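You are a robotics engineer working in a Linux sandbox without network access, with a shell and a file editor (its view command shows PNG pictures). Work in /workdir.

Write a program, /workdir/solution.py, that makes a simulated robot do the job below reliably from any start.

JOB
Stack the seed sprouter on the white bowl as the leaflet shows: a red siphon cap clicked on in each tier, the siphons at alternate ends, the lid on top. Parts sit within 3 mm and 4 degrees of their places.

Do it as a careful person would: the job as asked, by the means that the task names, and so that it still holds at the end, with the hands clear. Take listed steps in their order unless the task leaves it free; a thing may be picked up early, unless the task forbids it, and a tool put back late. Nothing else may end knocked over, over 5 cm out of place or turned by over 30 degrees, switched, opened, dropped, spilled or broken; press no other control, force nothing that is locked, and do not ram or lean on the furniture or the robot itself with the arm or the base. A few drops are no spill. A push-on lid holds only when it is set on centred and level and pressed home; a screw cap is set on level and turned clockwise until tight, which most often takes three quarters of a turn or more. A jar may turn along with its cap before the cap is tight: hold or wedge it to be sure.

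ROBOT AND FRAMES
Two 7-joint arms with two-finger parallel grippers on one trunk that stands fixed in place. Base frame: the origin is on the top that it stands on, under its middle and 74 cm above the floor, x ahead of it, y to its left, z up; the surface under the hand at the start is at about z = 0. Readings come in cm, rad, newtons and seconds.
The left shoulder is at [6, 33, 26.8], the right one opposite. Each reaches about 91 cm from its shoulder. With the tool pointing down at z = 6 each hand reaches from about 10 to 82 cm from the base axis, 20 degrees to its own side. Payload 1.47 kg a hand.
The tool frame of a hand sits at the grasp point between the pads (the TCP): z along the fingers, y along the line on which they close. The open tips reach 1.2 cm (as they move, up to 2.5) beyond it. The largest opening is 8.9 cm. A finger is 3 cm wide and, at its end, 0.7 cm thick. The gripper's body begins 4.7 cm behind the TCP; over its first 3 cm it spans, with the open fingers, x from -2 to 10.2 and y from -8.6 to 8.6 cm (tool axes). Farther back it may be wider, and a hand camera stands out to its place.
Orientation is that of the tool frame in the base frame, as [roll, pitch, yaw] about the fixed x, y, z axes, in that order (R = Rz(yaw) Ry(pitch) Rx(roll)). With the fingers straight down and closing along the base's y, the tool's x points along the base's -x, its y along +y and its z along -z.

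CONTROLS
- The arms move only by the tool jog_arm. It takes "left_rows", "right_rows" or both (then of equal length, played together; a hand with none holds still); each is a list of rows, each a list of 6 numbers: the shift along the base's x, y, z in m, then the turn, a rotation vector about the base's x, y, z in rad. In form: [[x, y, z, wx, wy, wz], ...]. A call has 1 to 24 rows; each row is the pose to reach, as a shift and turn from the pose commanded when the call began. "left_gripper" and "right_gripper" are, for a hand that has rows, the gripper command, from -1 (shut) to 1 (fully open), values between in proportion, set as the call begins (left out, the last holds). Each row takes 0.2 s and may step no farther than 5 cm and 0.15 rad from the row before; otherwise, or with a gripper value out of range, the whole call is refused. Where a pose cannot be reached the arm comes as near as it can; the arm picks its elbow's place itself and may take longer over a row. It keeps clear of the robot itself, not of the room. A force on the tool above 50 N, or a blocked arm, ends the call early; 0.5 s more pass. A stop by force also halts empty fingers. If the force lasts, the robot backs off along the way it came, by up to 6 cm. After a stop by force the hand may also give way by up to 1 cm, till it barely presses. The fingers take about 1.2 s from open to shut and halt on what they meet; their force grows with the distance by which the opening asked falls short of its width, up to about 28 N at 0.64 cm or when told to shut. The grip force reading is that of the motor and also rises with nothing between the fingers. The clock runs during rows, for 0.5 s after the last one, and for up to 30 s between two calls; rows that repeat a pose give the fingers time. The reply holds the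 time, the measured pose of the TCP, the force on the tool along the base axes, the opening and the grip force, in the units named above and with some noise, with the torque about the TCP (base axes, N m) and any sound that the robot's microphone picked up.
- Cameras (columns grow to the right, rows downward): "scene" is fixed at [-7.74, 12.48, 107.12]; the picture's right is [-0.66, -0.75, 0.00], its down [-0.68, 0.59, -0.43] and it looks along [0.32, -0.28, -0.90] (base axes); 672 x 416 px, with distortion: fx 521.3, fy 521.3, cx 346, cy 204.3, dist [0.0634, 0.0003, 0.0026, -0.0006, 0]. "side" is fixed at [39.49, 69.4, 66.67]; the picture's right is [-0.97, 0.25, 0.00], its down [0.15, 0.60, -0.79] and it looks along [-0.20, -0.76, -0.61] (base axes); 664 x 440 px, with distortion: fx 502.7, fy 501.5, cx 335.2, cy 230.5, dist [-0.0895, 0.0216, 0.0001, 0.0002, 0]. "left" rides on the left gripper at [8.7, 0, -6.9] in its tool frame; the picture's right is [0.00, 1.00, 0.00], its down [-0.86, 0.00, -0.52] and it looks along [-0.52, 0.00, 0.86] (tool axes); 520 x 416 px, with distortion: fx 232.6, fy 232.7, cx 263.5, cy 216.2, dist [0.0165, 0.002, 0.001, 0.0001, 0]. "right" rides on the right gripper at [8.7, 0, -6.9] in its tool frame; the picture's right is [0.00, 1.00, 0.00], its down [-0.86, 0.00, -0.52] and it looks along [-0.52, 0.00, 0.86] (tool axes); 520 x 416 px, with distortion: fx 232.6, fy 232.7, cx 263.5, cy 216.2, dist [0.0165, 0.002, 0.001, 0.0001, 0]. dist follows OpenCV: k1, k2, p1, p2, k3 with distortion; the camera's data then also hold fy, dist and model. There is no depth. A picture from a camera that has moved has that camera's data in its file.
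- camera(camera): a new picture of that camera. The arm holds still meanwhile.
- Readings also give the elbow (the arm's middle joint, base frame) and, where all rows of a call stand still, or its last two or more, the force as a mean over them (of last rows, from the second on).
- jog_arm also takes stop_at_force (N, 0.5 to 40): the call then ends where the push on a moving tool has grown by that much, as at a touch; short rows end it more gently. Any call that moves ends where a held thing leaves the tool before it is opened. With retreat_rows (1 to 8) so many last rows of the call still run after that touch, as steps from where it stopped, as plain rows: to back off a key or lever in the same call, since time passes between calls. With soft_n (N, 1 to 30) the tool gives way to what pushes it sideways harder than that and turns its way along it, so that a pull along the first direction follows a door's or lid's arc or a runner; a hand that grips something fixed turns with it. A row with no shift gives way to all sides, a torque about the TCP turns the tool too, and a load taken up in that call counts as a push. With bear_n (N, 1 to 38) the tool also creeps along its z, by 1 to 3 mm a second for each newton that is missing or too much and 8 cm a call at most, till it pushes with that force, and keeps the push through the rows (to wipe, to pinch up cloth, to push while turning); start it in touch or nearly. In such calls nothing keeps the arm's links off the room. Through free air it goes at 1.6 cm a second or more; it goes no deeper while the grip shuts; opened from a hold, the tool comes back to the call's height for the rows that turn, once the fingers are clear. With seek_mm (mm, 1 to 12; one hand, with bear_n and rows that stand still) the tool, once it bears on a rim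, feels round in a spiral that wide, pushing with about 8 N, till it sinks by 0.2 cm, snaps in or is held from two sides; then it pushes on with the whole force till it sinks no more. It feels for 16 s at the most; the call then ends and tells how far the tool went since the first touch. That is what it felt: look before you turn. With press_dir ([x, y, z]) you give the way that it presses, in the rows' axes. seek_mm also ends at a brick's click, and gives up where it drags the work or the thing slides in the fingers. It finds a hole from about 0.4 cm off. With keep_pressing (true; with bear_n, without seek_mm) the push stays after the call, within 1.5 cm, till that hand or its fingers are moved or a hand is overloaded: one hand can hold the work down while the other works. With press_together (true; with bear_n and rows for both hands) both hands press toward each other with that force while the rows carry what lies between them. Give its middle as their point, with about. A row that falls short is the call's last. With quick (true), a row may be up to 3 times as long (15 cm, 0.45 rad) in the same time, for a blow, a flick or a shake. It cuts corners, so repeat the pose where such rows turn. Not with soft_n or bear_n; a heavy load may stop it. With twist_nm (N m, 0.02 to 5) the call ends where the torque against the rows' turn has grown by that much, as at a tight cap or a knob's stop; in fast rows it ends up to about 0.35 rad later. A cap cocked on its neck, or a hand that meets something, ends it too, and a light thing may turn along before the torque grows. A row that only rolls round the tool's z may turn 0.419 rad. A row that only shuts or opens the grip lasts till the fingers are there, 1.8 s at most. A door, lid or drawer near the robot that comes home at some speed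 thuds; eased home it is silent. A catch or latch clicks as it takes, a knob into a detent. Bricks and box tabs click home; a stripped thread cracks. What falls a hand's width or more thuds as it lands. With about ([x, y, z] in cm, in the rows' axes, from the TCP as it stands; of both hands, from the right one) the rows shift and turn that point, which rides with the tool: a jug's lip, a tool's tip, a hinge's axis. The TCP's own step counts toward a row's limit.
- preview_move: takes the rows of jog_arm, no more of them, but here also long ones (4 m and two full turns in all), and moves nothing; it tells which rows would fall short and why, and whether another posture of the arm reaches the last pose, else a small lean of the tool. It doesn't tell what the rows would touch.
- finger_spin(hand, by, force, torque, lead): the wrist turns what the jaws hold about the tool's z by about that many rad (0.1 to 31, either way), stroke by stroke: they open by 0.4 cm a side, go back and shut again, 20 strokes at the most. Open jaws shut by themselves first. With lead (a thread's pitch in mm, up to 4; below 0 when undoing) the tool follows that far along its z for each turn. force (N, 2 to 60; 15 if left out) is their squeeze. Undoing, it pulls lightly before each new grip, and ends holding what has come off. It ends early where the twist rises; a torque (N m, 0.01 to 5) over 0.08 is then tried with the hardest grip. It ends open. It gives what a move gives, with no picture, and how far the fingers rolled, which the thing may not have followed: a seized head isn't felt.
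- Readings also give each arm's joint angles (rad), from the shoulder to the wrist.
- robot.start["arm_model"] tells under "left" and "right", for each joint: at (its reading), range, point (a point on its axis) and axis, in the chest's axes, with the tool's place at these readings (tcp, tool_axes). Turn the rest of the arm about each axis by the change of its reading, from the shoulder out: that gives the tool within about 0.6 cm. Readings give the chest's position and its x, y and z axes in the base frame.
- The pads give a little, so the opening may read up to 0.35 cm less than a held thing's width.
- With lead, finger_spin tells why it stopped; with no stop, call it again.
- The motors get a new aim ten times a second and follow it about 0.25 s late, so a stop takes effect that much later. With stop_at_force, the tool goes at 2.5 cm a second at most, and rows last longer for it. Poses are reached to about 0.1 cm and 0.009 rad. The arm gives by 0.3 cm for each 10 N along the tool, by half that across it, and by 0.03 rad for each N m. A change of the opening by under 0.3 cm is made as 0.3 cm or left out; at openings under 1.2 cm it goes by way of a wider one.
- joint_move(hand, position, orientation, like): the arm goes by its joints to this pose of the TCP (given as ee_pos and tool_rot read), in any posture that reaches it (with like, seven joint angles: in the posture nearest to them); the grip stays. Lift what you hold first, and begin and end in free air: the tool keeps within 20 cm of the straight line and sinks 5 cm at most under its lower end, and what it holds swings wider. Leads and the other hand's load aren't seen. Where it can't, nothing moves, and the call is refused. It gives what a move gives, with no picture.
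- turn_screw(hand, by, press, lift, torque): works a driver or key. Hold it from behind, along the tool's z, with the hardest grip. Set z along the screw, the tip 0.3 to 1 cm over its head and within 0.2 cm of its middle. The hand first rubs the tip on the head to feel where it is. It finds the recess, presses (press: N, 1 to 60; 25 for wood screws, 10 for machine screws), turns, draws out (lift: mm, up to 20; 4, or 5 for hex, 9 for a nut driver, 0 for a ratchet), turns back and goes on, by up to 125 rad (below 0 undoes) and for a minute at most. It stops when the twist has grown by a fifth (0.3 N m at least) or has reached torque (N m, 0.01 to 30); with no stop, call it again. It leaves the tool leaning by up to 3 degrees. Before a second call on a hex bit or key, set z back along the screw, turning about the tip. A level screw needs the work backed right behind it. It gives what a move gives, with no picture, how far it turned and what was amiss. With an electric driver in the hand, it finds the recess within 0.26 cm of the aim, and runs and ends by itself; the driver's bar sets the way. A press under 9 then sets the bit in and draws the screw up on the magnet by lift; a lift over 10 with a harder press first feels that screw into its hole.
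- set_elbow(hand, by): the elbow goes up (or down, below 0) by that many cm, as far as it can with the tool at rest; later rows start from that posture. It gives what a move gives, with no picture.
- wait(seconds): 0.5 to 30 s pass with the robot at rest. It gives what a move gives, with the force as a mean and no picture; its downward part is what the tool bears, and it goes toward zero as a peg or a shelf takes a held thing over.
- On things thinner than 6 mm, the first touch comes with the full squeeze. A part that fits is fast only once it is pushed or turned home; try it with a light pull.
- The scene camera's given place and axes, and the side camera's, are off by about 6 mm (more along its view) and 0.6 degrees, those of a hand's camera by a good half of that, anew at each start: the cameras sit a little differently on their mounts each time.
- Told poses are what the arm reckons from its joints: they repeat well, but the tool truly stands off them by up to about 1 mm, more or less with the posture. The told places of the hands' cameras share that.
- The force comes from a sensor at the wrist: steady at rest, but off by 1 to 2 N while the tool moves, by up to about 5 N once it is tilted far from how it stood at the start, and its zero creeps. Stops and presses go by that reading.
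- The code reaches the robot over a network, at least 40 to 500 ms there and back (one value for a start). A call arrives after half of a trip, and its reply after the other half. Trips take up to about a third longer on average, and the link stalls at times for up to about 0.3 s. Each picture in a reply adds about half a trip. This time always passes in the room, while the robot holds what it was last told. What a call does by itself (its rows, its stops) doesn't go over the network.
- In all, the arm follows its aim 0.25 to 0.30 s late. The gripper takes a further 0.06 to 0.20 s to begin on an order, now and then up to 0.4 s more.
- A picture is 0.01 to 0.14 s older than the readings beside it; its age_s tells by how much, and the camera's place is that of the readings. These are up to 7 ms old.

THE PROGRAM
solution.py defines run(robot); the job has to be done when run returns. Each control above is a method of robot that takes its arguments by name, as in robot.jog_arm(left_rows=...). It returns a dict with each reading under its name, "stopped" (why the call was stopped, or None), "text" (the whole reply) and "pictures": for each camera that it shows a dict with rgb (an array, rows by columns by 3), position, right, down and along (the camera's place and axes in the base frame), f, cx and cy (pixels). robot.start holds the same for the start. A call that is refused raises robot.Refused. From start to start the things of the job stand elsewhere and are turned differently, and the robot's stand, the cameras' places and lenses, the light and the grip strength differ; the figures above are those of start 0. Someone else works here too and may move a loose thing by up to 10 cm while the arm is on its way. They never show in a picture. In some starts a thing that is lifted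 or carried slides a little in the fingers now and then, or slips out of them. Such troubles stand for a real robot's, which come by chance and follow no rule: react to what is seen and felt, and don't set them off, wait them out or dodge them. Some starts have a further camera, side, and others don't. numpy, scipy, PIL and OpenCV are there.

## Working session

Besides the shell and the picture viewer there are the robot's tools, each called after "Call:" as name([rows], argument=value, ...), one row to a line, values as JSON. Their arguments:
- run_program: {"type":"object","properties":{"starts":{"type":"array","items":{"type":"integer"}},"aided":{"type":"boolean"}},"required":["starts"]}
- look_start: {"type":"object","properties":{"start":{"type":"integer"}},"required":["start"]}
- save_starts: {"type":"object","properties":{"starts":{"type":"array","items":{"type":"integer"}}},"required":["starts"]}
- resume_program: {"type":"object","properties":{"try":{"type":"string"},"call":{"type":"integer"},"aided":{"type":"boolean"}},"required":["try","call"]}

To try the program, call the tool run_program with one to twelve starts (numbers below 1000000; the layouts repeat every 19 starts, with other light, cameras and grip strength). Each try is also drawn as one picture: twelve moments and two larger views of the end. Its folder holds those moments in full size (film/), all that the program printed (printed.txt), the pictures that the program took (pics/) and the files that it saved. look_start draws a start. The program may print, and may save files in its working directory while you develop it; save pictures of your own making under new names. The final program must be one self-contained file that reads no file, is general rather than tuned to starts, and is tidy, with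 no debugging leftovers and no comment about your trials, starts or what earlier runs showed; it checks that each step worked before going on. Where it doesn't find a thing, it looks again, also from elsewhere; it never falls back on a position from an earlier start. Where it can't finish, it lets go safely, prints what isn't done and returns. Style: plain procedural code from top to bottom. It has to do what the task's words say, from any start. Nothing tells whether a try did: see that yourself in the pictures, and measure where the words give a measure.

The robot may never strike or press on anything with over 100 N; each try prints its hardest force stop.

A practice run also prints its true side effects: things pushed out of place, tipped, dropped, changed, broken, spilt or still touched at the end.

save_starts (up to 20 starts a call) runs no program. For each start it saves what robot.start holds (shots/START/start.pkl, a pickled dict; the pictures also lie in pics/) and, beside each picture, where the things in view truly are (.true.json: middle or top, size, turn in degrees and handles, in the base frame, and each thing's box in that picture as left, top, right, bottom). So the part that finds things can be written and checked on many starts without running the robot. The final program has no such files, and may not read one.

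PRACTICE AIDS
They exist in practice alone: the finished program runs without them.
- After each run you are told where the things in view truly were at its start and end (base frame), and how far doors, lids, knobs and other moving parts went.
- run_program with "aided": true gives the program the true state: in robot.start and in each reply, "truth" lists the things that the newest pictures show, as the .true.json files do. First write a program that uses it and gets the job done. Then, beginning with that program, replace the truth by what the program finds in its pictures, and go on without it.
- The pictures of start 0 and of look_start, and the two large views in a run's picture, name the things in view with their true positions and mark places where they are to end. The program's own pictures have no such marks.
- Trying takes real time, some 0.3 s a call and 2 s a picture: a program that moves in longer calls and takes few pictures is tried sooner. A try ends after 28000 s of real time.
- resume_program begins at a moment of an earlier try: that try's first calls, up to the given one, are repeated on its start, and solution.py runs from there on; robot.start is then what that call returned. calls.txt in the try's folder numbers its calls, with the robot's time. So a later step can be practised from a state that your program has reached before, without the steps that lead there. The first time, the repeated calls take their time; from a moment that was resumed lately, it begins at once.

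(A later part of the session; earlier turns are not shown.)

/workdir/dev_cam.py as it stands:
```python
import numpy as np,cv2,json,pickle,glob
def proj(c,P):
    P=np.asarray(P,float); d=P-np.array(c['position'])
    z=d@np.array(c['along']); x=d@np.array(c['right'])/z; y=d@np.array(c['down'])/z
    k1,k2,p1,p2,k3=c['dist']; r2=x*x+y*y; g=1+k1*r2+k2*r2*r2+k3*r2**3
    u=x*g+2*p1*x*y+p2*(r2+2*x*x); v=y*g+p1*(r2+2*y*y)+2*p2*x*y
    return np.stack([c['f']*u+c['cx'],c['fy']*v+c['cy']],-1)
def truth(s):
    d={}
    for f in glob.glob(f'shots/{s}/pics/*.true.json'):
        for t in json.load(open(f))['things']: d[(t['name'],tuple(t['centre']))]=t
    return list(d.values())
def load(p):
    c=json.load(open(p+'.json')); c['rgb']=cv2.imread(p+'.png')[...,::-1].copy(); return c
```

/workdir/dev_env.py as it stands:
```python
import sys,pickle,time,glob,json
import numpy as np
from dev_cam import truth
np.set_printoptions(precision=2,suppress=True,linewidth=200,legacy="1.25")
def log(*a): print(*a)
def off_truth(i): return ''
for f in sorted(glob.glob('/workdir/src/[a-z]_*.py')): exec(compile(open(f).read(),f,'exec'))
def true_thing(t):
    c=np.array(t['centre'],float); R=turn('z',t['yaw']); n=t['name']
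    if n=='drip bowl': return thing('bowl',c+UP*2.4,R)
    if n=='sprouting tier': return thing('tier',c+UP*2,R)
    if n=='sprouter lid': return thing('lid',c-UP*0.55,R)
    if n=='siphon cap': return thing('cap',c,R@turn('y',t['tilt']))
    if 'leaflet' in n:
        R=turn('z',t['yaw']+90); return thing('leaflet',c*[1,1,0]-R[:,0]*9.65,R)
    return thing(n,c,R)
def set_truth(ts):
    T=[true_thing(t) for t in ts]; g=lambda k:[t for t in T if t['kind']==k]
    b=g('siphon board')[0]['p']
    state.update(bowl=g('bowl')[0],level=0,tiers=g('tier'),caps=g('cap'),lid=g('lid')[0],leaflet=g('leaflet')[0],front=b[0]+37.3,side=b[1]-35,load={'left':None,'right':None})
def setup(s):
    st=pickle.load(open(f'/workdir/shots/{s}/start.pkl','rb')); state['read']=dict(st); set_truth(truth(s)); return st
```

```bash
cd /workdir && cat src/f_caps.py src/g_run.py
```

```text
# ---------------------------------------------------------------- caps

def cap_height(upward):
    """How high a cap's middle is over its lowest point, given the upward part of its axis."""
    return CAP_RADIUS * np.sqrt(max(1 - upward ** 2, 0)) + CAP_HALF * abs(upward)


def pad_place(axis, leans, aside=0.0):
    """Where in the tool frame to hold a cap so that the finger tips stay off the table at both leans.

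    Also gives how firm that hold is, from 0 to 1.
    """
    tip = tip_reach(2 * CAP_RADIUS)
    x, z = np.meshgrid(np.arange(-2, 2.01, 0.05), tip + np.arange(-1.2, 1.2, 0.05))
    middle = np.stack([x, 0 * x, z], -1).reshape(-1, 3)
    firm = firmness(middle, axis) - (0.3 if aside else 0.02) * np.abs(middle[:, 0] - aside)
    for lean, spare in zip(leans, (0.12, -0.05)):
        up = tool_axes(0, lean)[2]
        firm[tip * up[2] - PAD_HALF * abs(up[0]) - middle @ up + cap_height(axis @ up) < spare] = -1
    return middle[firm.argmax()], firm.max()


def upright_lean(axis):
    """The lean of the tool at which a cap with this axis in the tool frame stands upright."""
    return np.degrees(np.arctan2(axis[0], -axis[2]))


def turning_grips(cap):
    """Ways to take a cap across its side in order to stand it up, or to turn it halfway there."""
    axis = cap["R"][:, 2]
    heading = np.degrees(np.arctan2(axis[1], axis[0]))
    options, holds = [], {}
    for lean in LEANS:
        for yaw in range(0, 360, 30) if abs(axis[2]) > 0.96 else (heading, heading + 180):
            R = tool_axes(yaw, lean)
            standing = upright_lean(axis @ R)
            for cost, then in ((0, round(standing)), (4, round(wrap(standing + 90))), (4, round(wrap(standing - 90)))):
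                for aside in (0.0, 0.9, -0.9) if lean == then == 0 else (0.0,):
                    if min(LEANS) <= then <= max(LEANS):
                        key = (lean, then, aside, round(standing))
                        holds[key] = holds.get(key) or pad_place(axis @ R, (lean, then), aside)
                        middle, firm = holds[key]
                        if firm > 0.15:
                            extra = 1 - firm + 2 * abs(aside) + max(-30 - min(lean, then), 0) / 20
                            options.append({**grip(cap, cap["p"] - R @ middle, R, OPEN_GAP["cap"], cost + extra), "then": then})
    return options


def carrying_grips(cap):
    """Ways to take a cap anyhow, best across its side or its ends, only to lay it down in a better place."""
    axis = cap["R"][:, 2]
    heading = np.degrees(np.arctan2(axis[1], axis[0]))
    options = []
    for lean, aside in [(lean, 0.0) for lean in LEANS] + [(0, 0.9), (0, -0.9)]:
        middle = pad_place(np.array([0.0, 1.0, 0.0]), (lean, lean), aside)[0]
        for swing in range(0, 360, 15):
            R = tool_axes(heading + swing, lean)
            across = abs(axis @ R[:, 1])
            cost = 5.5 + 2 * abs(aside) + abs(lean) / 40 + 8 * across * np.sqrt(max(1 - across ** 2, 0))
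            options.append({**grip(cap, cap["p"] - R @ middle, R, 3.7, cost), "then": lean})
    return options


def set_down_plan(hand, load, lean, spare):
    """Where to set a held cap down at this lean; a lying one has to lie so that it can be stood up from there."""
    options, onward = [], []
    for place in free_places("cap") or state["places"][:1]:
        for yaw in range(0, 360, 30):
            R = tool_axes(yaw, lean)
            axis = R @ load["R"][:, 2]
            goal = thing("cap", place["p"] + UP * cap_height(axis[2]), R @ load["R"])
            p = goal["p"] - R @ load["p"]
            options.append({"cost": 0.0, "route": [(p, R), hover_over(p, R, OPEN_GAP["cap"], load)]})
            for swing, later in ((180, 55), (0, -30)):
                R = tool_axes(np.degrees(np.arctan2(axis[1], axis[0])) + swing, later)
                onward.append([(goal["p"] + UP * 0.6 - 2 * R[:, 2], R)])
    if options and axis[2] < 0.7:
        costs = best_postures(hand, onward, OPEN_GAP["cap"], None, spare, -0.5)[0].reshape(-1, 2).min(1)
        options = [{**option, "cost": min(cost, 5.0)} for option, cost in zip(options, costs)]
    return choose(hand, options, OPEN_GAP["cap"], spare=spare)


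def regrasp_plan(cap, hand):
    """The best way for this hand to take a cap and set it down nearer to upright."""
    options = turning_grips(cap) + carrying_grips(cap)
    costs, postures = best_postures(hand, [option["route"] for option in options], 3.5, None, [cap], -0.5)
    costs += [option["cost"] + busy_penalty(hand) for option in options]
    best, onward = None, {}
    for k in np.argsort(costs):
        if costs[k] + 0.3 > (best["cost"] if best else 1e3):
            break
        option, load = options[k], squared(options[k]["load"])
        key = (option["then"], *np.round(load["R"][:, 2], 1))
        if key not in onward:
            onward[key] = set_down_plan(hand, load, option["then"], [cap])
        if onward[key]:
            best = cheapest([best, {**option, "cost": costs[k] + onward[key]["cost"], "hand": hand, "posture": postures[k]}])
    return best


def direct_plan(cap, hand):
    """The best way for this hand to take an upright cap from above and bring it to its spigot."""
    if cap["R"][2, 2] < 0.96:
        return None
    p = cap["p"] + UP * (tip_reach(2 * CAP_RADIUS) - 0.2)
    options = [grip(cap, p, tool_axes(yaw), OPEN_GAP["cap"], busy_penalty(hand)) for yaw in range(0, 360, 15)]
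    onward = choose(hand, seat_options(options[0]["load"]), 2 * CAP_RADIUS, spare=stack_parts())
    plan = choose(hand, options, OPEN_GAP["cap"], spare=[cap]) if onward else None
    return plan and {**plan, "cost": plan["cost"] + onward["cost"]}


def take_cap(cap, plan):
    """Go over a cap, see that it is still there, and pick it up."""
    hand = plan["hand"]
    if not travel(plan):
        return False
    set_gap(hand, plan["gap"])
    seen = fit([take_picture(hand)], cap, (0.2, 0.2, 0.08, 0.002, 0.002, 0.03), (8, 4, 2, 2), frame=(cap["p"], np.eye(3)))
    log("   cap from hover", seen["p"] - cap["p"], "found", seen["found"], off_truth(seen))
    if seen["found"] < 0.45 or np.linalg.norm(seen["p"] - cap["p"]) > 0.7:
        state["failed"].append((cap["p"], pose(hand)[1], False))
        return False
    cap.update(p=seen["p"], R=seen["R"])
    return take(cap, plan)


def set_cap_down(hand, lean):
    """Set the held cap down on a free place at this lean of the tool; gives the cap as it should then be."""
    plan = set_down_plan(hand, state["load"][hand], lean, [])
    if not (plan and travel(plan) and holding(hand)):
        return None
    p, R = plan["route"][0]
    short = lower(hand, p - UP * 0.6, R, touch=3.0) - 0.6
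    log("  set down", short, opening(hand))
    if not holding(hand) or short > 1.0:
        return None
    rise(hand, 0.05)
    cap = held(hand)
    let_go(hand)
    state["caps"].append(cap)
    return cap


def set_on_spigot(hand):
    """Slip the held cap over the top tier's spigot and let go of it there."""
    state["heard"] = ""
    for _ in range(2):
        seat = bring_to_stack(hand)
        if seat is None:
            break
        p, R = tool_for(seat, state["load"][hand])
        settle(hand, p + UP * 3.0, R)
        if not jog(hand, p + UP * 1.7, R, pace=0.15, stop_at_force=3.5):
            lower(hand, p - UP * 0.4, R)
        log("  cap touch", pose(hand)[0] - p, force(hand))
        if holding(hand) and 0.6 < pose(hand)[0][2] - p[2] < 2.2:
            call("jog_arm", **{hand + "_rows": [[0.0] * 6] * 4}, bear_n=10, seek_mm=5)
            log("  seek", pose(hand)[0] - p, force(hand))
        if not holding(hand):
            break
        if pose(hand)[0][2] - p[2] < 0.6:
            let_go(hand)
            return True
        rise(hand, 3.0)
    return False


def cap_in_tier(view):
    """The cap that a picture shows in the top tier, if any, and whether it is on the spigot."""
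    top = stack_top()
    for spot in red_spots(view, top["p"][2] - 1.8):
        where = (spot["p"] - top["p"]) @ top["R"]
        if across_outline(where) < 0:
            log("  cap in tier", where, spot["area"])
            return thing("cap", spot["p"], np.eye(3)), np.linalg.norm((where - SPIGOT)[:2]) < 0.45
    return None, False


def press_cap():
    """Press the cap on the spigot with the shut finger tips till it clicks home."""
    tips = thing("cap", UP * (tip_reach(0) + CAP_HALF), tool_axes(0))
    plan = cheapest(choose(hand, [{**option, "cost": option["cost"] + busy_penalty(hand)} for option in seat_options(tips)],
                           0.0, spare=stack_parts()) for hand in HANDS)
    view = look(plan)
    if view and find_stack(view) and cap_in_tier(view)[1]:
        hand = plan["hand"]
        set_gap(hand, 0)
        p, R = tool_for(seats("cap")[plan["way"]], tips)
        if settle(hand, p + UP * 2.0, R) and 0.1 < lower(hand, p - UP * 0.5, R) < 1.4:
            press(hand, 46)
        rise(hand, 5.0, pace=0.8)


def bring_cap(cap):
    """Take a cap, set it down and take it again till it stands upright in the hand; then set it on the spigot."""
    hands = HANDS
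    for _ in range(5):
        if cap is None or not inspect_cap(cap, hands):
            break
        plan = cheapest(direct_plan(cap, hand) for hand in HANDS) or cheapest(regrasp_plan(cap, hand) for hand in HANDS)
        log("  cap plan", plan and (plan["hand"], round(plan["cost"], 2), plan.get("then"), plan["load"]["p"], plan["load"]["R"][:, 2], plan["posture"]))
        if plan is None or not take_cap(cap, plan):
            break
        if "then" not in plan:
            return set_on_spigot(plan["hand"])
        cap, hands = set_cap_down(plan["hand"], plan["then"]), [plan["hand"]]
    return False


def fit_siphon(attempt):
    """Set a cap on the top tier's spigot and click it home."""
    caps = sorted(state["caps"], key=lambda cap: np.linalg.norm(cap["p"] - stack_top()["p"]))
    if caps and not state["capped"]:
        state["capped"] = bring_cap(state["astray"] or caps[attempt // 3 % len(caps)])
    if state["capped"] and not clicked():
        press_cap()
    view = look_at_stack() if state["capped"] and clicked() else None
    if not (view and cap_in_tier(view)[1]):
        return False
    state.update(clicked=state["clicked"] + 1, capped=False, heard="")
    return True
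# ---------------------------------------------------------------- the job

def look_again(kind, thorough):
    """After a failed step: put down what is held and find everything anew; tells whether the step is done after all."""
    for hand in HANDS:
        put_back(hand)
    if kind == "cap":
        view = look_at_stack()
        if view:
            cap, state["capped"] = cap_in_tier(view)
            state["astray"] = None if state["capped"] else cap
    elif kind is not None and check_top(kind):
        return True
    if thorough or not survey():
        survey(thorough=True)
    if state["astray"] is not None:
        astray = state["astray"]
        for item in obstacles():
            if item["kind"] == kind and np.linalg.norm((item["p"] - astray["p"])[:2]) < (2 if kind == "cap" else 7):
                forget(item)
        if kind == "lid":
            state["lid"] = astray
        else:
            state[kind + "s"].append(astray)
    return False


def persist(step, kind, tries):
    """Try a step till it is seen to have worked."""
    for attempt in range(tries):
        log("STEP", step.__name__, attempt, "level", state["level"])
        try:
            if step(attempt) or look_again(kind, attempt % 4 == 3):
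                state["astray"] = None
                return True
        except state["robot"].Refused as refusal:
            print("A call was refused:", refusal)
    return False


def get_ready(attempt):
    """Find the parts, learn how the hand cameras sit, and see which way round the bowl stands."""
    if attempt == 0 and not survey():
        return False
    for hand in HANDS:
        if state["bowl"] is None or not (state["mount"][hand].any() or calibrate(hand)):
            return False
    log("dot", state["dot"])
    if state["dot"] < 0:
        state["bowl"]["R"] = state["bowl"]["R"] @ turn("z", 180)
    return True


def run(robot):
    state.update(robot=robot, read=dict(robot.start), wood={}, mount={hand: np.zeros(6) for hand in HANDS},
                 load={hand: None for hand in HANDS}, bowl=None, leaflet=None, lid=None, tiers=[], caps=[],
                 level=0, clicked=0, capped=False, dot=0.0, heard="", astray=None, taken=None, places=[], failed=[],
                 unreached={hand: [] for hand in HANDS})
    # Till the walls are seen, the arms go no farther out than they stand at the start.
    centres, radii = robot_balls("right", joints("right"), WIDE)[:2]
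    state.update(front=62.0, side=min(-47.0, (centres[0, :, 1] - radii).min() - 0.5))
    steps = [("finding the parts", get_ready, None, 5)]
    for number in (1, 2, 3):
        steps += [(f"tier {number}", stack_tier, "tier", 8), (f"the cap of tier {number}", fit_siphon, "cap", 12)]
    steps.append(("the lid", close_lid, "lid", 8))
    while steps and persist(*steps[0][1:]):
        steps.pop(0)
    try:
        for hand in sorted(HANDS, key=busy_penalty):
            put_back(hand)
            go_to(hand, LOOKOUT)
    except robot.Refused as refusal:
        print("A call was refused:", refusal)
    print("Not done: " + ", ".join(step[0] for step in steps) + "." if steps else "The sprouter is stacked.")
```

```bash
cd /workdir && cat dev_wrap.py dev_tape.py dev_log.sh build.py dev_sub.py; ls runs/ | tail -20
```

```text
# ---- development harness (not part of the final program)
import pickle as _pickle, time as _time, traceback as _tb
np.set_printoptions(precision=2, suppress=True, linewidth=220, legacy="1.25")
class _Rec:
    def __init__(self, robot):
        self._r = robot; self.start = robot.start; self.Refused = robot.Refused; self.tape = []; self.truth = robot.start.get('truth')
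        self._keep('start', {}, robot.start)
    def _keep(self, name, kw, reply):
        r = {k: v for k, v in reply.items() if k != 'pictures'}
        r['pictures'] = {c: {k: (v if k != 'rgb' else int(v.astype(np.int64).sum())) for k, v in p.items()} for c, p in (reply.get('pictures') or {}).items()}
        self.tape.append((name, kw, r))
    def __getattr__(self, name):
        f = getattr(self._r, name)
        def g(**kw):
            try: reply = f(**kw)
            except self.Refused as e:
                self.tape.append((name, kw, str(e))); raise
            self._keep(name, kw, reply)
            if name == 'camera': self.truth = reply.get('truth')
            if reply.get('stopped') and 'stop_at_force' not in kw: log('   STOPPED', name, reply['stopped'])
            if 'heard' in reply.get('text', ''): log('   HEARD', [l for l in reply['text'].split('\n') if 'heard' in l], reply.get('heard'))
            return reply
        return g
def log(*a):
    r = state.get('robot')
    print('[%d %.0fs]' % (len(r.tape) - 1, state['read'].get('clock', 0)) if hasattr(r, 'tape') else '', *[round(float(x), 2) if isinstance(x, (float, np.floating)) else x for x in a], flush=True)
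def off_truth(item):
    t = getattr(state['robot'], 'truth', None)
    if not t: return ''
    name, dz = {'bowl': ('drip bowl', 2.4), 'tier': ('sprouting tier', 2), 'lid': ('sprouter lid', -0.55), 'cap': ('siphon cap', 0)}[item['kind']]
    mid = item['p'] - item['R'][:, 2] * dz
    c = [x for x in t if x['name'] == name]
    if not c: return ''
    x = min(c, key=lambda x: np.linalg.norm(mid - x['centre']))
    return 'ERR %s yaw %.0f tilt %s' % (mid - x['centre'], wrap(yaw_of(item['R']) - x['yaw']) if item['kind'] != 'cap' else 0, x['tilt'])
_run = run
def run(robot):
    rec = _Rec(robot); t0 = _time.process_time()
    try: _run(rec)
    except Exception: print(_tb.format_exc())
    finally:
        print('cpu', round(_time.process_time() - t0, 1))
        if getattr(robot, 'replaying', 0) is not True: _pickle.dump(rec.tape, open('tape.pkl', 'wb'))
from dev_env import *
import re,os
def load_run(d):
    d=glob.glob(f'/workdir/runs/{d}*')[0]
    tape=pickle.load(open(d+'/tape.pkl','rb'))
    pngs=[f for f in sorted(glob.glob(d+'/pics/*.png'),key=lambda f:int(os.path.basename(f).split('_')[0])) if not os.path.basename(f).startswith('000_')]
    k=0; shots={}; read={}
    for n,(name,kw,r) in enumerate(tape):
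        if isinstance(r,str): continue
        if name!='camera': read={**read,**r}
        else:
            shots[n]=dict(file=pngs[k],cam=kw['camera'],shot=r['pictures'][kw['camera']],read=read,truth=r.get('truth')); k+=1
    mounts={'left':np.zeros(6),'right':np.zeros(6)}
    for l in open(d+'/printed.txt'):
        m=re.search(r'mount (\w+) \[(.*?)\] \[(.*?)\]',l)
        if m: mounts[m[1]]=np.r_[[float(x) for x in m[2].split()],np.radians([float(x) for x in m[3].split()])]
    run=dict(dir=d,tape=tape,shots=shots,mounts=mounts,wood={})
    for h in HANDS:
        get_view(run,min(n for n in shots if shots[n]['cam']==h))
    return run
def get_view(run,n):
    s=run['shots'][n]; state.update(read=dict(s['read']),mount=run['mounts'],wood=run['wood'])
    rgb=cv2.imread(s['file'])[...,::-1]
    assert int(rgb.astype(np.int64).sum())==s['shot']['rgb'],(n,s['file'])
    v=read_picture(s['cam'],{**s['shot'],'rgb':rgb}); v['rgb']=rgb; v['truth']=[true_thing(t) for t in s['truth'] or []]
    return v
def draw(v,items=(),edges=None,S=2,gain=1.0,mask=True):
    im=cv2.resize(np.clip(v['rgb'][...,::-1]*gain,0,255).astype(np.uint8),None,fx=S,fy=S,interpolation=cv2.INTER_CUBIC)
    P=lambda px:np.round(((px+0.5)*S-0.5)*16).astype(np.int32)
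    if mask:
        cs,_=cv2.findContours(cv2.resize(v['free'],None,fx=S,fy=S,interpolation=cv2.INTER_NEAREST).astype(np.uint8),cv2.RETR_LIST,cv2.CHAIN_APPROX_SIMPLE); cv2.drawContours(im,cs,-1,(255,128,0),1)
    for it,col in zip(items,[(0,255,255),(255,0,255),(255,255,0),(0,0,255)]*3):
        c=corners(it['kind']); n=32 if it['kind']=='cap' else 28
        for ring in c.reshape(-1,n,3):
            ring=np.vstack([np.linspace(a,b,6) for a,b in zip(ring,np.roll(ring,-1,0))])
            for q in P(project(v,placed(it,ring)))[::2]: cv2.circle(im,tuple(int(x) for x in q),8,col,-1,cv2.LINE_AA,4)
    if edges is not None:
        for q in P(edges[1]): cv2.circle(im,tuple(int(x) for x in q),24,(0,0,255),-1,cv2.LINE_AA,4)
    return im
def near(v,kind,p):
    return min([t for t in v['truth'] if t['kind']==kind],key=lambda t:np.linalg.norm(t['p']-p))
def recal(run):
    txt=open(run['dir']+'/printed.txt').read()
    for end,hand in [(int(m[1]),m[2]) for m in re.finditer(r'\[(\d+) \d+s\]\s+mount (\w+)',txt)]:
        sight=[]
        for n in [n for n in sorted(run['shots']) if n<=end and run['shots'][n]['cam']==hand][-6:]:
            v=get_view(run,n); b=[t for t in v['truth'] if t['kind']=='bowl'][0]
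            sight.append((v,fit([v],b,(2,2,1,.02,.02,.2),rim_only=True)['edges'][0]))
        fit_mount(hand,b,sight)
    return run
def lines(run,pat):
    return [(int(m[1]),m[0]) for m in re.finditer(r'^\[(\d+) \d+s\]\s+'+pat+'.*$',open(run['dir']+'/printed.txt').read(),re.M)]
#!/bin/bash
# usage: dev_log.sh rundir [from] [to]
grep -v -e "cap fits" -e "   press " -e " dot side" -e "   bowl " -e " spigot " runs/$1*/printed.txt | sed -e 's/array(//g' -e 's/  */ /g' -e 's/\(\.[0-9][0-9]\)[0-9]*/\1/g' | cut -c1-${W:-200} | awk -v a=${2:-0} -v b=${3:-99999} '{n=substr($1,2)+0; if (n>=a && n<=b) print}'
import sys,glob,re
mode=sys.argv[1]
parts=[open(f).read().rstrip('\n') for f in sorted(glob.glob('/workdir/src/[a-z]_*.py'))]
text='\n\n\n'.join(parts)+'\n'
if mode=='dev':
    for f in sys.argv[2:]: text+='\n\n'+open(f).read()
    text+=open('/workdir/dev_wrap.py').read()
else:
    text=''.join(l for l in text.splitlines(True) if not l.lstrip().startswith('log('))
compile(text,'solution.py','exec')
open('/workdir/solution.py','w').write(text)
print(mode,len(text.splitlines()),'lines')
def sub(path,old,new):
    path='/workdir/src/'+path
    s=open(path).read()
    assert s.count(old)==1,(path,s.count(old),old)
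    open(path,'w').write(s.replace(old,new))
def cut(path,start,end,new):
    path='/workdir/src/'+path
    s=open(path).read()
    assert s.count(start)==1,(path,s.count(start),start)
    a=s.index(start); b=s.index(end,a+1) if end else len(s)
    open(path,'w').write(s[:a]+new+s[b:])
011_start19
011_start21
011_start25
011_start27
011_start31
011_start34
012_start22
013_start5
014_start5
015_start20
015_start23
015_start38
015_start5
016_start5
017_start10
017_start12
017_start15
017_start2
017_start23
017_start38
```

```bash
cd /workdir && cat dev_plan.py dev_cov.py dev_env.py; ls runs/017_start38 runs/017_start10 | head -40
```

```text
from dev_env import *
import dev_env
def log(*a): pass
dev_env.log=log
def setq(hand,q):
    state['read'][hand+'_joint angles']=list(q); state['read'][other(hand)+'_joint angles']=list(PARKED)
def go(plan,load=None,gap=3):
    h=plan['hand']
    if np.abs(joints(h)-PARKED).max()<0.2: pass
    state['read'][other(h)+'_joint angles']=list(PARKED)
    t=time.time(); path=find_path(h,plan['posture'],gap,load)
    setq(h,plan['posture'])
    return 'NOPATH' if path is None else len(path)
def sim(s):
    setup(s); state.update(failed=[],places=[],clicked=0,astray=None,unreached={'left':[],'right':[]})
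    setq('right',LOOKOUT); out=[]; t0=time.time()
    for level in range(3):
        caps=np.mean([c['p'] for c in state['caps']],0)
        t=min(state['tiers'],key=lambda t:np.linalg.norm(t['p']-caps))
        pl=cheapest(tray_plan(t,h) for h in HANDS)
        if not pl: out.append('T:FAIL'); 
        else:
            a=go(pl); forget(t)
            p2=choose(pl['hand'],seat_options(pl['load']),0.3,spare=stack_parts()); b=go(p2,pl['load'],0.3)
            out.append('T%s%.1f(%s,%s)'%(pl['hand'][0],pl['cost'],a,b))
        forget(t); state['places'].append({**t,'p':t['p']-UP*4}); state['level']+=1
        cap=min(state['caps'],key=lambda c:np.linalg.norm(c['p']-stack_top()['p']))
        txt='C%d:'%round(tilt_of(cap['R']))
        for k in range(4):
            pl=cheapest(direct_plan(cap,h) for h in HANDS) or cheapest(regrasp_plan(cap,h) for h in HANDS)
            if not pl: txt+='FAIL'; break
            a=go(pl); forget(cap)
            if 'then' not in pl: txt+='D%s%.1f(%s)'%(pl['hand'][0],pl['cost'],a); break
            pl['load']=squared(pl['load']); p2=set_down_plan(pl['hand'],pl['load'],pl['then'],[]); b=go(p2,pl['load'],1.7)
            lean=np.degrees(np.arctan2(pl['route'][0][1][2,0],-pl['route'][0][1][2,2]))
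            txt+='%s%s[%.0f>%d%s]%.1f(%s,%s) '%('S' if upright_lean(squared(pl['load'])['R'][:,2]).round()==pl['then'] and pl['gap']<3.5 else 'L',pl['hand'][0],lean,pl['then'],'e' if pl['gap']>3.5 else 's' if abs(pl['load']['R'][1,2])>0.2 else '',pl['cost'],a,b)
            p,R=p2['route'][0]; cap=thing('cap',p+R@pl['load']['p'],R@pl['load']['R']); state['caps'].append(cap)
        forget(cap); out.append(txt)
    pl=cheapest(tray_plan(state['lid'],h) for h in HANDS)
    out.append('Lid%s%.1f(%s)'%(pl['hand'][0],pl['cost'],go(pl)) if pl else 'Lid:FAIL')
    print(s,' | '.join(out),'%.0fs'%(time.time()-t0),flush=True)
if __name__=='__main__':
    for s in map(int,sys.argv[1:]): sim(s)
from dev_plan import *
rng=np.random.default_rng(int(sys.argv[1])); N=int(sys.argv[2]); res=[]
for k in range(N):
    s=int(rng.choice([0,8,10,11,17,18,12,9])); setup(s); state.update(failed=[],places=[],clicked=0,astray=None,unreached={'left':[],'right':[]})
    for t in state['tiers']: state['places'].append({**t,'p':t['p']-UP*4})
    state.update(tiers=[],caps=[],level=3); setq('right',LOOKOUT)
    d=rng.uniform(10.3,16); a=np.radians(rng.uniform(-35,80)); tilt=rng.choice([90,90,90,90,0,180,121,59]); z={90:0.85,0:1.1,180:1.1}.get(tilt,1.25)+0.9*(rng.random()<0.3 and tilt%90==0)
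    p=np.array([6+d*np.cos(a),-33+d*np.sin(a),z]); yaw=rng.uniform(-180,180)
    if p[1]<state['side']+8 or distance_to(state['lid'],p)<3: continue
    cap=thing('cap',p,turn('z',yaw)@turn('y',tilt)); state['caps']=[cap]
    pl=cheapest(direct_plan(cap,h) for h in HANDS) or cheapest(regrasp_plan(cap,h) for h in HANDS)
    v1=aim(cap['p'],cap_eyes(cap,[],False))
    res.append(pl is not None)
    if not pl or not v1: print('FAIL' if not pl else 'NOVIEW',s,'d %.1f az %.0f z %.1f tilt %d yaw %.0f rel %.0f'%(d,np.degrees(a),z,tilt,yaw,wrap(yaw-np.degrees(a))),flush=True)
print(np.mean(res),len(res))
import sys,pickle,time,glob,json
import numpy as np
from dev_cam import truth
np.set_printoptions(precision=2,suppress=True,linewidth=200,legacy="1.25")
def log(*a): print(*a)
def off_truth(i): return ''
for f in sorted(glob.glob('/workdir/src/[a-z]_*.py')): exec(compile(open(f).read(),f,'exec'))
def true_thing(t):
    c=np.array(t['centre'],float); R=turn('z',t['yaw']); n=t['name']
    if n=='drip bowl': return thing('bowl',c+UP*2.4,R)
    if n=='sprouting tier': return thing('tier',c+UP*2,R)
    if n=='sprouter lid': return thing('lid',c-UP*0.55,R)
    if n=='siphon cap': return thing('cap',c,R@turn('y',t['tilt']))
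    if 'leaflet' in n:
        R=turn('z',t['yaw']+90); return thing('leaflet',c*[1,1,0]-R[:,0]*9.65,R)
    return thing(n,c,R)
def set_truth(ts):
    T=[true_thing(t) for t in ts]; g=lambda k:[t for t in T if t['kind']==k]
    b=g('siphon board')[0]['p']
    state.update(bowl=g('bowl')[0],level=0,tiers=g('tier'),caps=g('cap'),lid=g('lid')[0],leaflet=g('leaflet')[0],front=b[0]+37.3,side=b[1]-35,load={'left':None,'right':None})
def setup(s):
    st=pickle.load(open(f'/workdir/shots/{s}/start.pkl','rb')); state['read']=dict(st); set_truth(truth(s)); return st
runs/017_start10:
calls.txt
film
film.png
pics
printed.txt
solution.py
tape.pkl

runs/017_start38:
calls.txt
film
film.png
pics
printed.txt
solution.py
tape.pkl
```

```bash
cd /workdir && W=220 ./dev_log.sh 017_start38 90 135; echo ------; W=220 ./dev_log.sh 017_start10 270 330
```

```text
[92 132s] cap from hover [-0.04 -0. -0.01] found 1.0 ERR [-0.01 -0.01 0.01] yaw 0 tilt 0
[97 140s] lowered [-0.03 -0.02 -0.03] [ 0.4 -0.3 0.3] False
[98 141s] shut 1.68 [ 0.3 -0.1 0.4] [0.95 0. 1.66]
[103 151s] lowered [0.04 0.02 0.61] [ 0.5 -0.1 0.7] True
[103 151s] set down 0.01 1.68
[114 165s] cap [ 29.98 -27.85 1.89] [0. 0. 1.] found 0.97 0.05 ERR [-0.02 -0.05 -0.11] yaw 0 tilt 0
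[114 165s] end 1 facing 1.0 ratio 1.15
[114 165s] end 1 facing 0.81 ratio 1.13
[114 165s] cap plan ('left', 1.41, None, [0. , 0. , 2.3]), [ 0., 0., -1.]), [ 1.2 , 0.77, 0. , 1.31, -0. , 1.06, 1.2 ]))
[117 169s] STOPPED joint_move stopped (left hand): the arm was blocked (hand on something outside); the commanded pose is now the measured one
[120 175s] stack [23.38 -9.16 8.17] -171.62 shift [-0.07 -0.03 -0. ] found 1.0 0.02 tilt 0.03 ERR [-0.02 -0.06 -0.03] yaw 0 tilt 0
[127 183s] survey ('lid', [ 36.8, -45.3, 1.8]), 0.98) ('tier', [34.4, 23.5, 4.9]), 0.91) ('tier', [26. , 9.5, 4.9]), 0.8) ('tier', [ 36.8, -44.9, 4.9]), 0.66) ('tier', [26. , -8.1, 4.9]), 0.44) ('tier', [ 6. , -32.5, 4.9
[127 183s] STEP fit_siphon 1 level 1
[135 194s] cap [ 29.88 -27.83 1.96] [0. 0. 1.] found 0.94 0.06 ERR [-0.12 -0.03 -0.04] yaw 0 tilt 0
[135 194s] end 1 facing 1.0 ratio 1.12
[135 194s] end 1 facing 0.78 ratio 1.21
[135 194s] cap plan ('left', 0.66, None, [0. , 0. , 2.3]), [ 0., 0., -1.]), [ 1.2 , 0.76, -0. , 1.32, 0. , 1.06, -0.64]))
------
[270 392s] cap [ 18.28 -20.86 1.81] [0.87 0.48 0. ] found 0.85 0.03 ERR [0.08 0.04 0.11] yaw 0 tilt 90
[270 392s] end 1 facing 0.53 ratio 0.32
[273 397s] cap [ 18.28 -20.87 1.8 ] [0.88 0.48 0. ] found 0.88 0.03 ERR [0.08 0.03 0.1 ] yaw 0 tilt 90
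[273 397s] end 1 facing 0.53 ratio 0.31
[276 402s] stack [23.74 5.06 11.6 ] -77.1 shift [-0. 0.01 -0.01] found 1.0 0.02 tilt 0.03 ERR [ 0.04 -0.04 0. ] yaw -0 tilt 0
[282 410s] survey ('lid', [ 32. , -32.3, 1.8]), 0.97) ('tier', [27.6, 34.9, 4.9]), 0.63) ('tier', [ 32.4, -31.5, 4.9]), 0.51) ('tier', [ 6. , -32.7, 4.9]), 0.44) ('tier', [22. , 8.1, 4.9]), 0.42) ('tier', [47.6, 25.3, 4.
[282 410s] STEP fit_siphon 3 level 2
[291 423s] cap [ 10.38 -23.33 0.93] [ 0.35 -0.94 0. ] found 0.93 0.05 ERR [ 0.08 -0.03 0.03] yaw 0 tilt 90
[294 427s] cap [ 10.38 -23.33 0.93] [ 0.34 -0.94 0. ] found 0.94 0.05 ERR [ 0.08 -0.03 0.03] yaw 0 tilt 90
[299 438s] REFUSED right [ 1.01 -0.48 0.44 2.15 -0.2 1.6 1.76] [ 0.43 -0.76 0.32 2.82 -1.55 1.81 2.38]
[301 439s] REFUSED right [ 0.71 -0.62 0.39 2.49 -0.87 1.7 2.07] [ 0.43 -0.76 0.32 2.82 -1.55 1.81 2.38]
[306 445s] STOPPED joint_move stopped (right hand): the arm was blocked (upper arm on something outside); the commanded pose is now the measured one
[309 450s] NO PATH right [ 2.57 -0.72 -0.28 2.96 -0.55 1.37 2.65] [ 0.26 -0.55 0.55 2.81 0.09 1.33 2.72]
[309 450s] NO PATH right [ 2.57 -0.72 -0.28 2.96 -0.55 1.37 2.65] [ 1.51 0.05 -0.04 2.12 -0.52 1.26 2.23]
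[309 450s] NO PATH right [ 2.57 -0.72 -0.28 2.96 -0.55 1.37 2.65] [ 1.4 -0.27 0.08 2.36 -0.6 1.08 1.77]
[315 462s] stack [23.74 5.07 11.68] -77.02 shift [-0. 0. 0.08] found 1.0 0.05 tilt 0.0 ERR [ 0.04 -0.04 0.08] yaw -0 tilt 0
```

```bash
cd /workdir && cat > /tmp/show.py <<'E'
import sys,pickle,glob
import numpy as np
np.set_printoptions(precision=2,suppress=True,linewidth=200)
d=glob.glob(f'/workdir/runs/{sys.argv[1]}*')[0]
tape=pickle.load(open(d+'/tape.pkl','rb'))
for n in range(int(sys.argv[2]),int(sys.argv[3])+1):
    name,kw,r=tape[n]
    if name in('wait','camera') and len(sys.argv)<5: continue
    k={a:(np.array(b)[-1]*[100,100,100,1,1,1] if a.endswith('rows') else np.array(b) if isinstance(b,list) else b) for a,b in kw.items()}
    print(n,name,*[f'{a}={b}' for a,b in k.items()])
    if isinstance(r,str): print('    REFUSED',r); continue
    h=kw.get('hand') or ('left' if 'left_rows' in kw else 'right')
    if h+'_ee_pos' in r: print('    ->',np.array(r[h+'_ee_pos']),np.array(r[h+'_joint angles']),'F',r[h+'_contact_force'],'gap',r[h+'_finger_gap'],r['stopped'] or '')
E
cp /tmp/show.py dev_show.py; python dev_show.py 017_start38 110 122; echo; python dev_show.py 017_start10 293 325
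```

```text
112 joint_move hand=right position=[ 29.99 -26.5   11.96] like=[ 0.32 -0.61  0.05  2.9  -0.13  0.9  -1.13] orientation=[3.14 0.14 1.57]
    -> [ 29.97 -26.46  11.96] [ 0.33 -0.61  0.04  2.91 -0.14  0.89 -1.12] F [0.4, 0.2, 0.3] gap 8.88 
115 joint_move hand=right position=[ 31.98 -28.38  37.7 ] like=[ 0.   -0.95  0.    2.42  0.2   1.42  0.  ] orientation=[-2.94 -0.25 -0.03]
    -> [ 31.95 -28.34  37.76] [ 0.   -0.95 -0.    2.42  0.2   1.42  0.  ] F [0.2, -0.1, 0.1] gap 8.88 
116 joint_move hand=right position=[ 26.78 -33.    54.24] like=[ 0.  -0.7  0.   1.7  0.   2.   0. ] orientation=[ 3.14 -0.14  0.  ]
    -> [ 26.75 -33.08  54.29] [-0.02 -0.7   0.    1.7   0.01  2.   -0.01] F [0.0, -0.3, 0.3] gap 8.88 
117 joint_move hand=left position=[47.03  5.26 40.58] like=[0.59 0.03 0.   1.51 0.   1.53 0.59] orientation=[ 3.1  -0.06  0.  ]
    -> [41.07 19.95 48.45] [ 0.35 -0.31  0.    1.64  0.    1.71  0.4 ] F [0.0, -0.8, 0.2] gap 8.88 stopped (left hand): the arm was blocked (hand on something outside); the commanded pose is now the measured one
118 joint_move hand=left position=[19.59 -9.13 15.8 ] like=[ 1.51 -0.01 -0.04  2.33 -0.72  0.9   1.96] orientation=[ 3.14 -0.54  0.  ]
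    -> [19.57 -9.17 15.76] [ 1.44 -0.01  0.04  2.33 -0.71  0.9   1.96] F [0.0, -0.5, 0.1] gap 8.88 
121 joint_move hand=left position=[36.04 13.13 28.54] like=[ 0.7  -0.49  0.02  2.38 -0.25  1.17  0.95] orientation=[-3.06 -0.24  0.14]
    -> [36.06 13.16 28.52] [ 0.67 -0.49  0.05  2.38 -0.23  1.16  0.94] F [0.1, -0.1, 0.4] gap 8.88 
122 joint_move hand=left position=[31.98 28.38 37.7 ] like=[ 0.   -0.95  0.    2.42  0.2   1.42  0.  ] orientation=[ 2.94 -0.25  0.03]
    -> [31.95 28.37 37.69] [ 0.   -0.95  0.    2.42  0.2   1.42  0.  ] F [0.0, 0.0, 0.2] gap 8.88 

295 joint_move hand=left position=[38.18  4.02 29.65] like=[ 0.47 -0.17  0.12  2.04  0.3   1.28 -1.1 ] orientation=[ 3.   -0.22 -1.59]
    -> [38.18  4.02 29.7 ] [ 0.54 -0.17  0.05  2.04  0.29  1.28 -1.1 ] F [0.3, -0.8, -0.4] gap 8.83 
296 joint_move hand=left position=[31.98 28.38 37.7 ] like=[ 0.   -0.95  0.    2.42  0.2   1.42  0.  ] orientation=[ 2.94 -0.25  0.03]
    -> [31.98 28.3  37.7 ] [ 0.   -0.95  0.    2.42  0.2   1.42  0.  ] F [0.5, -0.5, -0.2] gap 8.83 
297 joint_move hand=left position=[26.78 33.   54.24] like=[ 0.  -0.7  0.   1.7  0.   2.   0. ] orientation=[ 3.14 -0.14  0.  ]
    -> [26.77 32.92 54.22] [-0.02 -0.7   0.01  1.7   0.01  2.   -0.01] F [0.6, -0.9, -0.5] gap 8.83 
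298 joint_move hand=right position=[14.46 -3.36 34.12] like=[ 1.06 -0.47  0.41  2.15 -0.21  1.61  1.78] orientation=[ 3.04 -0.42 -0.34]
    -> [14.42 -3.33 34.13] [ 1.01 -0.48  0.44  2.15 -0.2   1.6   1.76] F [0.2, 0.4, 0.2] gap 8.88 
299 joint_move hand=right position=[ 34.65 -38.59  45.92] like=[ 0.43 -0.76  0.32  2.82 -1.55  1.81  2.38] orientation=[-0.79 -1.11  2.86]
    REFUSED it found no way there; nothing moved
300 joint_move hand=right position=[ 32.29 -23.25  37.52] like=[ 0.72 -0.62  0.38  2.49 -0.88  1.71  2.07] orientation=[-2.94 -1.18 -1.12]
    -> [ 32.31 -23.28  37.51] [ 0.71 -0.62  0.39  2.49 -0.87  1.7   2.07] F [0.0, 0.7, 0.2] gap 8.88 
301 joint_move hand=right position=[ 34.65 -38.59  45.92] like=[ 0.43 -0.76  0.32  2.82 -1.55  1.81  2.38] orientation=[-0.79 -1.11  2.86]
    REFUSED it found no way there; nothing moved
302 joint_move hand=right position=[ 34.95 -32.87  42.02] like=[ 0.56 -0.69  0.35  2.67 -1.24  1.76  2.23] orientation=[-1.58 -1.34 -2.6 ]
    -> [ 34.93 -32.91  42.06] [ 0.59 -0.69  0.33  2.67 -1.24  1.77  2.23] F [0.0, 0.9, -0.1] gap 8.88 
303 joint_move hand=right position=[ 34.65 -38.59  45.92] like=[ 0.43 -0.76  0.32  2.82 -1.55  1.81  2.38] orientation=[-0.79 -1.11  2.86]
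    -> [ 34.63 -38.59  45.92] [ 0.45 -0.75  0.31  2.83 -1.56  1.82  2.38] F [0.2, 0.9, -0.2] gap 8.88 
304 joint_move hand=right position=[ 25.81 -20.67  23.41] like=[ 1.4  -0.34  0.48  3.02 -1.01  1.75  2.21] orientation=[ 1.4  -1.08  1.42]
    -> [ 25.81 -20.7   23.37] [ 1.36 -0.34  0.53  3.02 -1.    1.74  2.21] F [0.1, 1.0, 0.0] gap 8.88 
305 joint_move hand=right position=[ 19.18 -12.13  14.38] like=[ 1.52 -0.55  0.35  3.02 -0.9   1.17  2.62] orientation=[-2.8  -0.99 -0.42]
    -> [ 19.18 -12.07  14.38] [ 1.46 -0.56  0.41  3.02 -0.88  1.14  2.61] F [0.0, 0.6, 0.1] gap 8.88 
306 joint_move hand=right position=[  2.58 -16.52  12.18] like=[ 2.22 -0.71  0.1   2.98 -0.35  1.26  2.46] orientation=[-3.14 -0.54  0.  ]
    -> [  7.37 -14.44  12.38] [ 2.06 -0.66  0.14  2.99 -0.52  1.25  2.53] F [-0.2, 0.6, 0.1] gap 8.88 stopped (right hand): the arm was blocked (upper arm on something outside); the commanded pose is now the measured one
307 joint_move hand=right position=[  2.58 -16.52  12.18] like=[ 2.68 -0.75 -0.39  2.95 -0.6   1.41  2.71] orientation=[-3.14 -0.54 -0.  ]
    -> [  2.59 -16.45  12.21] [ 2.58 -0.73 -0.28  2.96 -0.56  1.37  2.65] F [0.0, 0.6, 0.0] gap 8.88 
310 joint_move hand=right position=[ 19.76 -11.72  19.91] like=[ 2.44 -0.62 -0.38  3.02 -1.19  1.77  2.42] orientation=[ 2.63 -1.24  0.66]
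    -> [ 19.77 -11.7   19.88] [ 2.51 -0.63 -0.45  3.01 -1.2   1.81  2.43] F [-0.1, 0.7, -0.1] gap 8.88 
311 joint_move hand=right position=[ 31.78 -31.06  26.47] like=[ 1.67 -0.55 -0.39  2.99 -1.25  2.05  2.11] orientation=[ 1.54 -1.07  0.82]
    -> [ 31.75 -31.09  26.48] [ 1.58 -0.55 -0.31  3.   -1.24  2.01  2.09] F [0.1, 0.7, -0.2] gap 8.88 
312 joint_move hand=right position=[ 18.55 -31.11  27.99] like=[ 1.46 -0.5  -0.31  2.58 -0.45  2.19  2.03] orientation=[ 2.08 -0.65 -0.38]
    -> [ 18.54 -31.12  27.96] [ 1.46 -0.5  -0.31  2.58 -0.45  2.19  2.03] F [0.0, 0.3, -0.2] gap 8.88 
313 joint_move hand=right position=[20.4   6.99 31.24] like=[ 1.49 -0.04  0.    1.89 -0.48  1.55  2.09] orientation=[-3.14 -0.54 -0.52]
    -> [20.31  7.02 31.23] [ 1.48 -0.04  0.02  1.89 -0.48  1.55  2.09] F [0.0, 0.3, 0.0] gap 8.88 
316 joint_move hand=right position=[ 31.98 -28.38  37.7 ] like=[ 0.   -0.95  0.    2.42  0.2   1.42  0.  ] orientation=[-2.94 -0.25 -0.03]
    -> [ 32.   -28.38  37.7 ] [ 0.01 -0.95 -0.01  2.42  0.2   1.42  0.  ] F [0.1, 0.4, 0.3] gap 8.88 
317 joint_move hand=right position=[ 26.78 -33.    54.24] like=[ 0.  -0.7  0.   1.7  0.   2.   0. ] orientation=[ 3.14 -0.14  0.  ]
    -> [ 26.72 -33.04  54.28] [-0.01 -0.7   0.    1.71  0.01  2.   -0.  ] F [0.1, 0.4, -0.2] gap 8.88 
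318 joint_move hand=left position=[20.07 43.34 23.64] like=[-1.17 -0.89 -0.05  2.74  0.38  1.64 -2.28] orientation=[-3.14 -0.54 -1.05]
    -> [20.06 43.28 23.6 ] [-1.1  -0.9  -0.11  2.75  0.35  1.62 -2.24] F [0.4, -0.8, 0.1] gap 8.83 
321 joint_move hand=left position=[45.   48.86 23.64] like=[-0.65  0.06  0.02  1.97  0.43  1.46 -2.32] orientation=[-3.14 -0.54 -1.57]
    -> [44.89 48.89 23.66] [-0.72  0.06  0.09  1.97  0.43  1.46 -2.32] F [0.0, -0.9, 0.0] gap 8.83 
324 joint_move hand=left position=[36.34  1.93 23.64] like=[ 0.52  0.06  0.03  1.98  0.48  1.4  -2.22] orientation=[-3.14 -0.54 -2.62]
    -> [36.34  1.95 23.61] [ 0.49  0.06  0.06  1.98  0.48  1.4  -2.22] F [0.2, -0.4, -0.2] gap 8.83 
```

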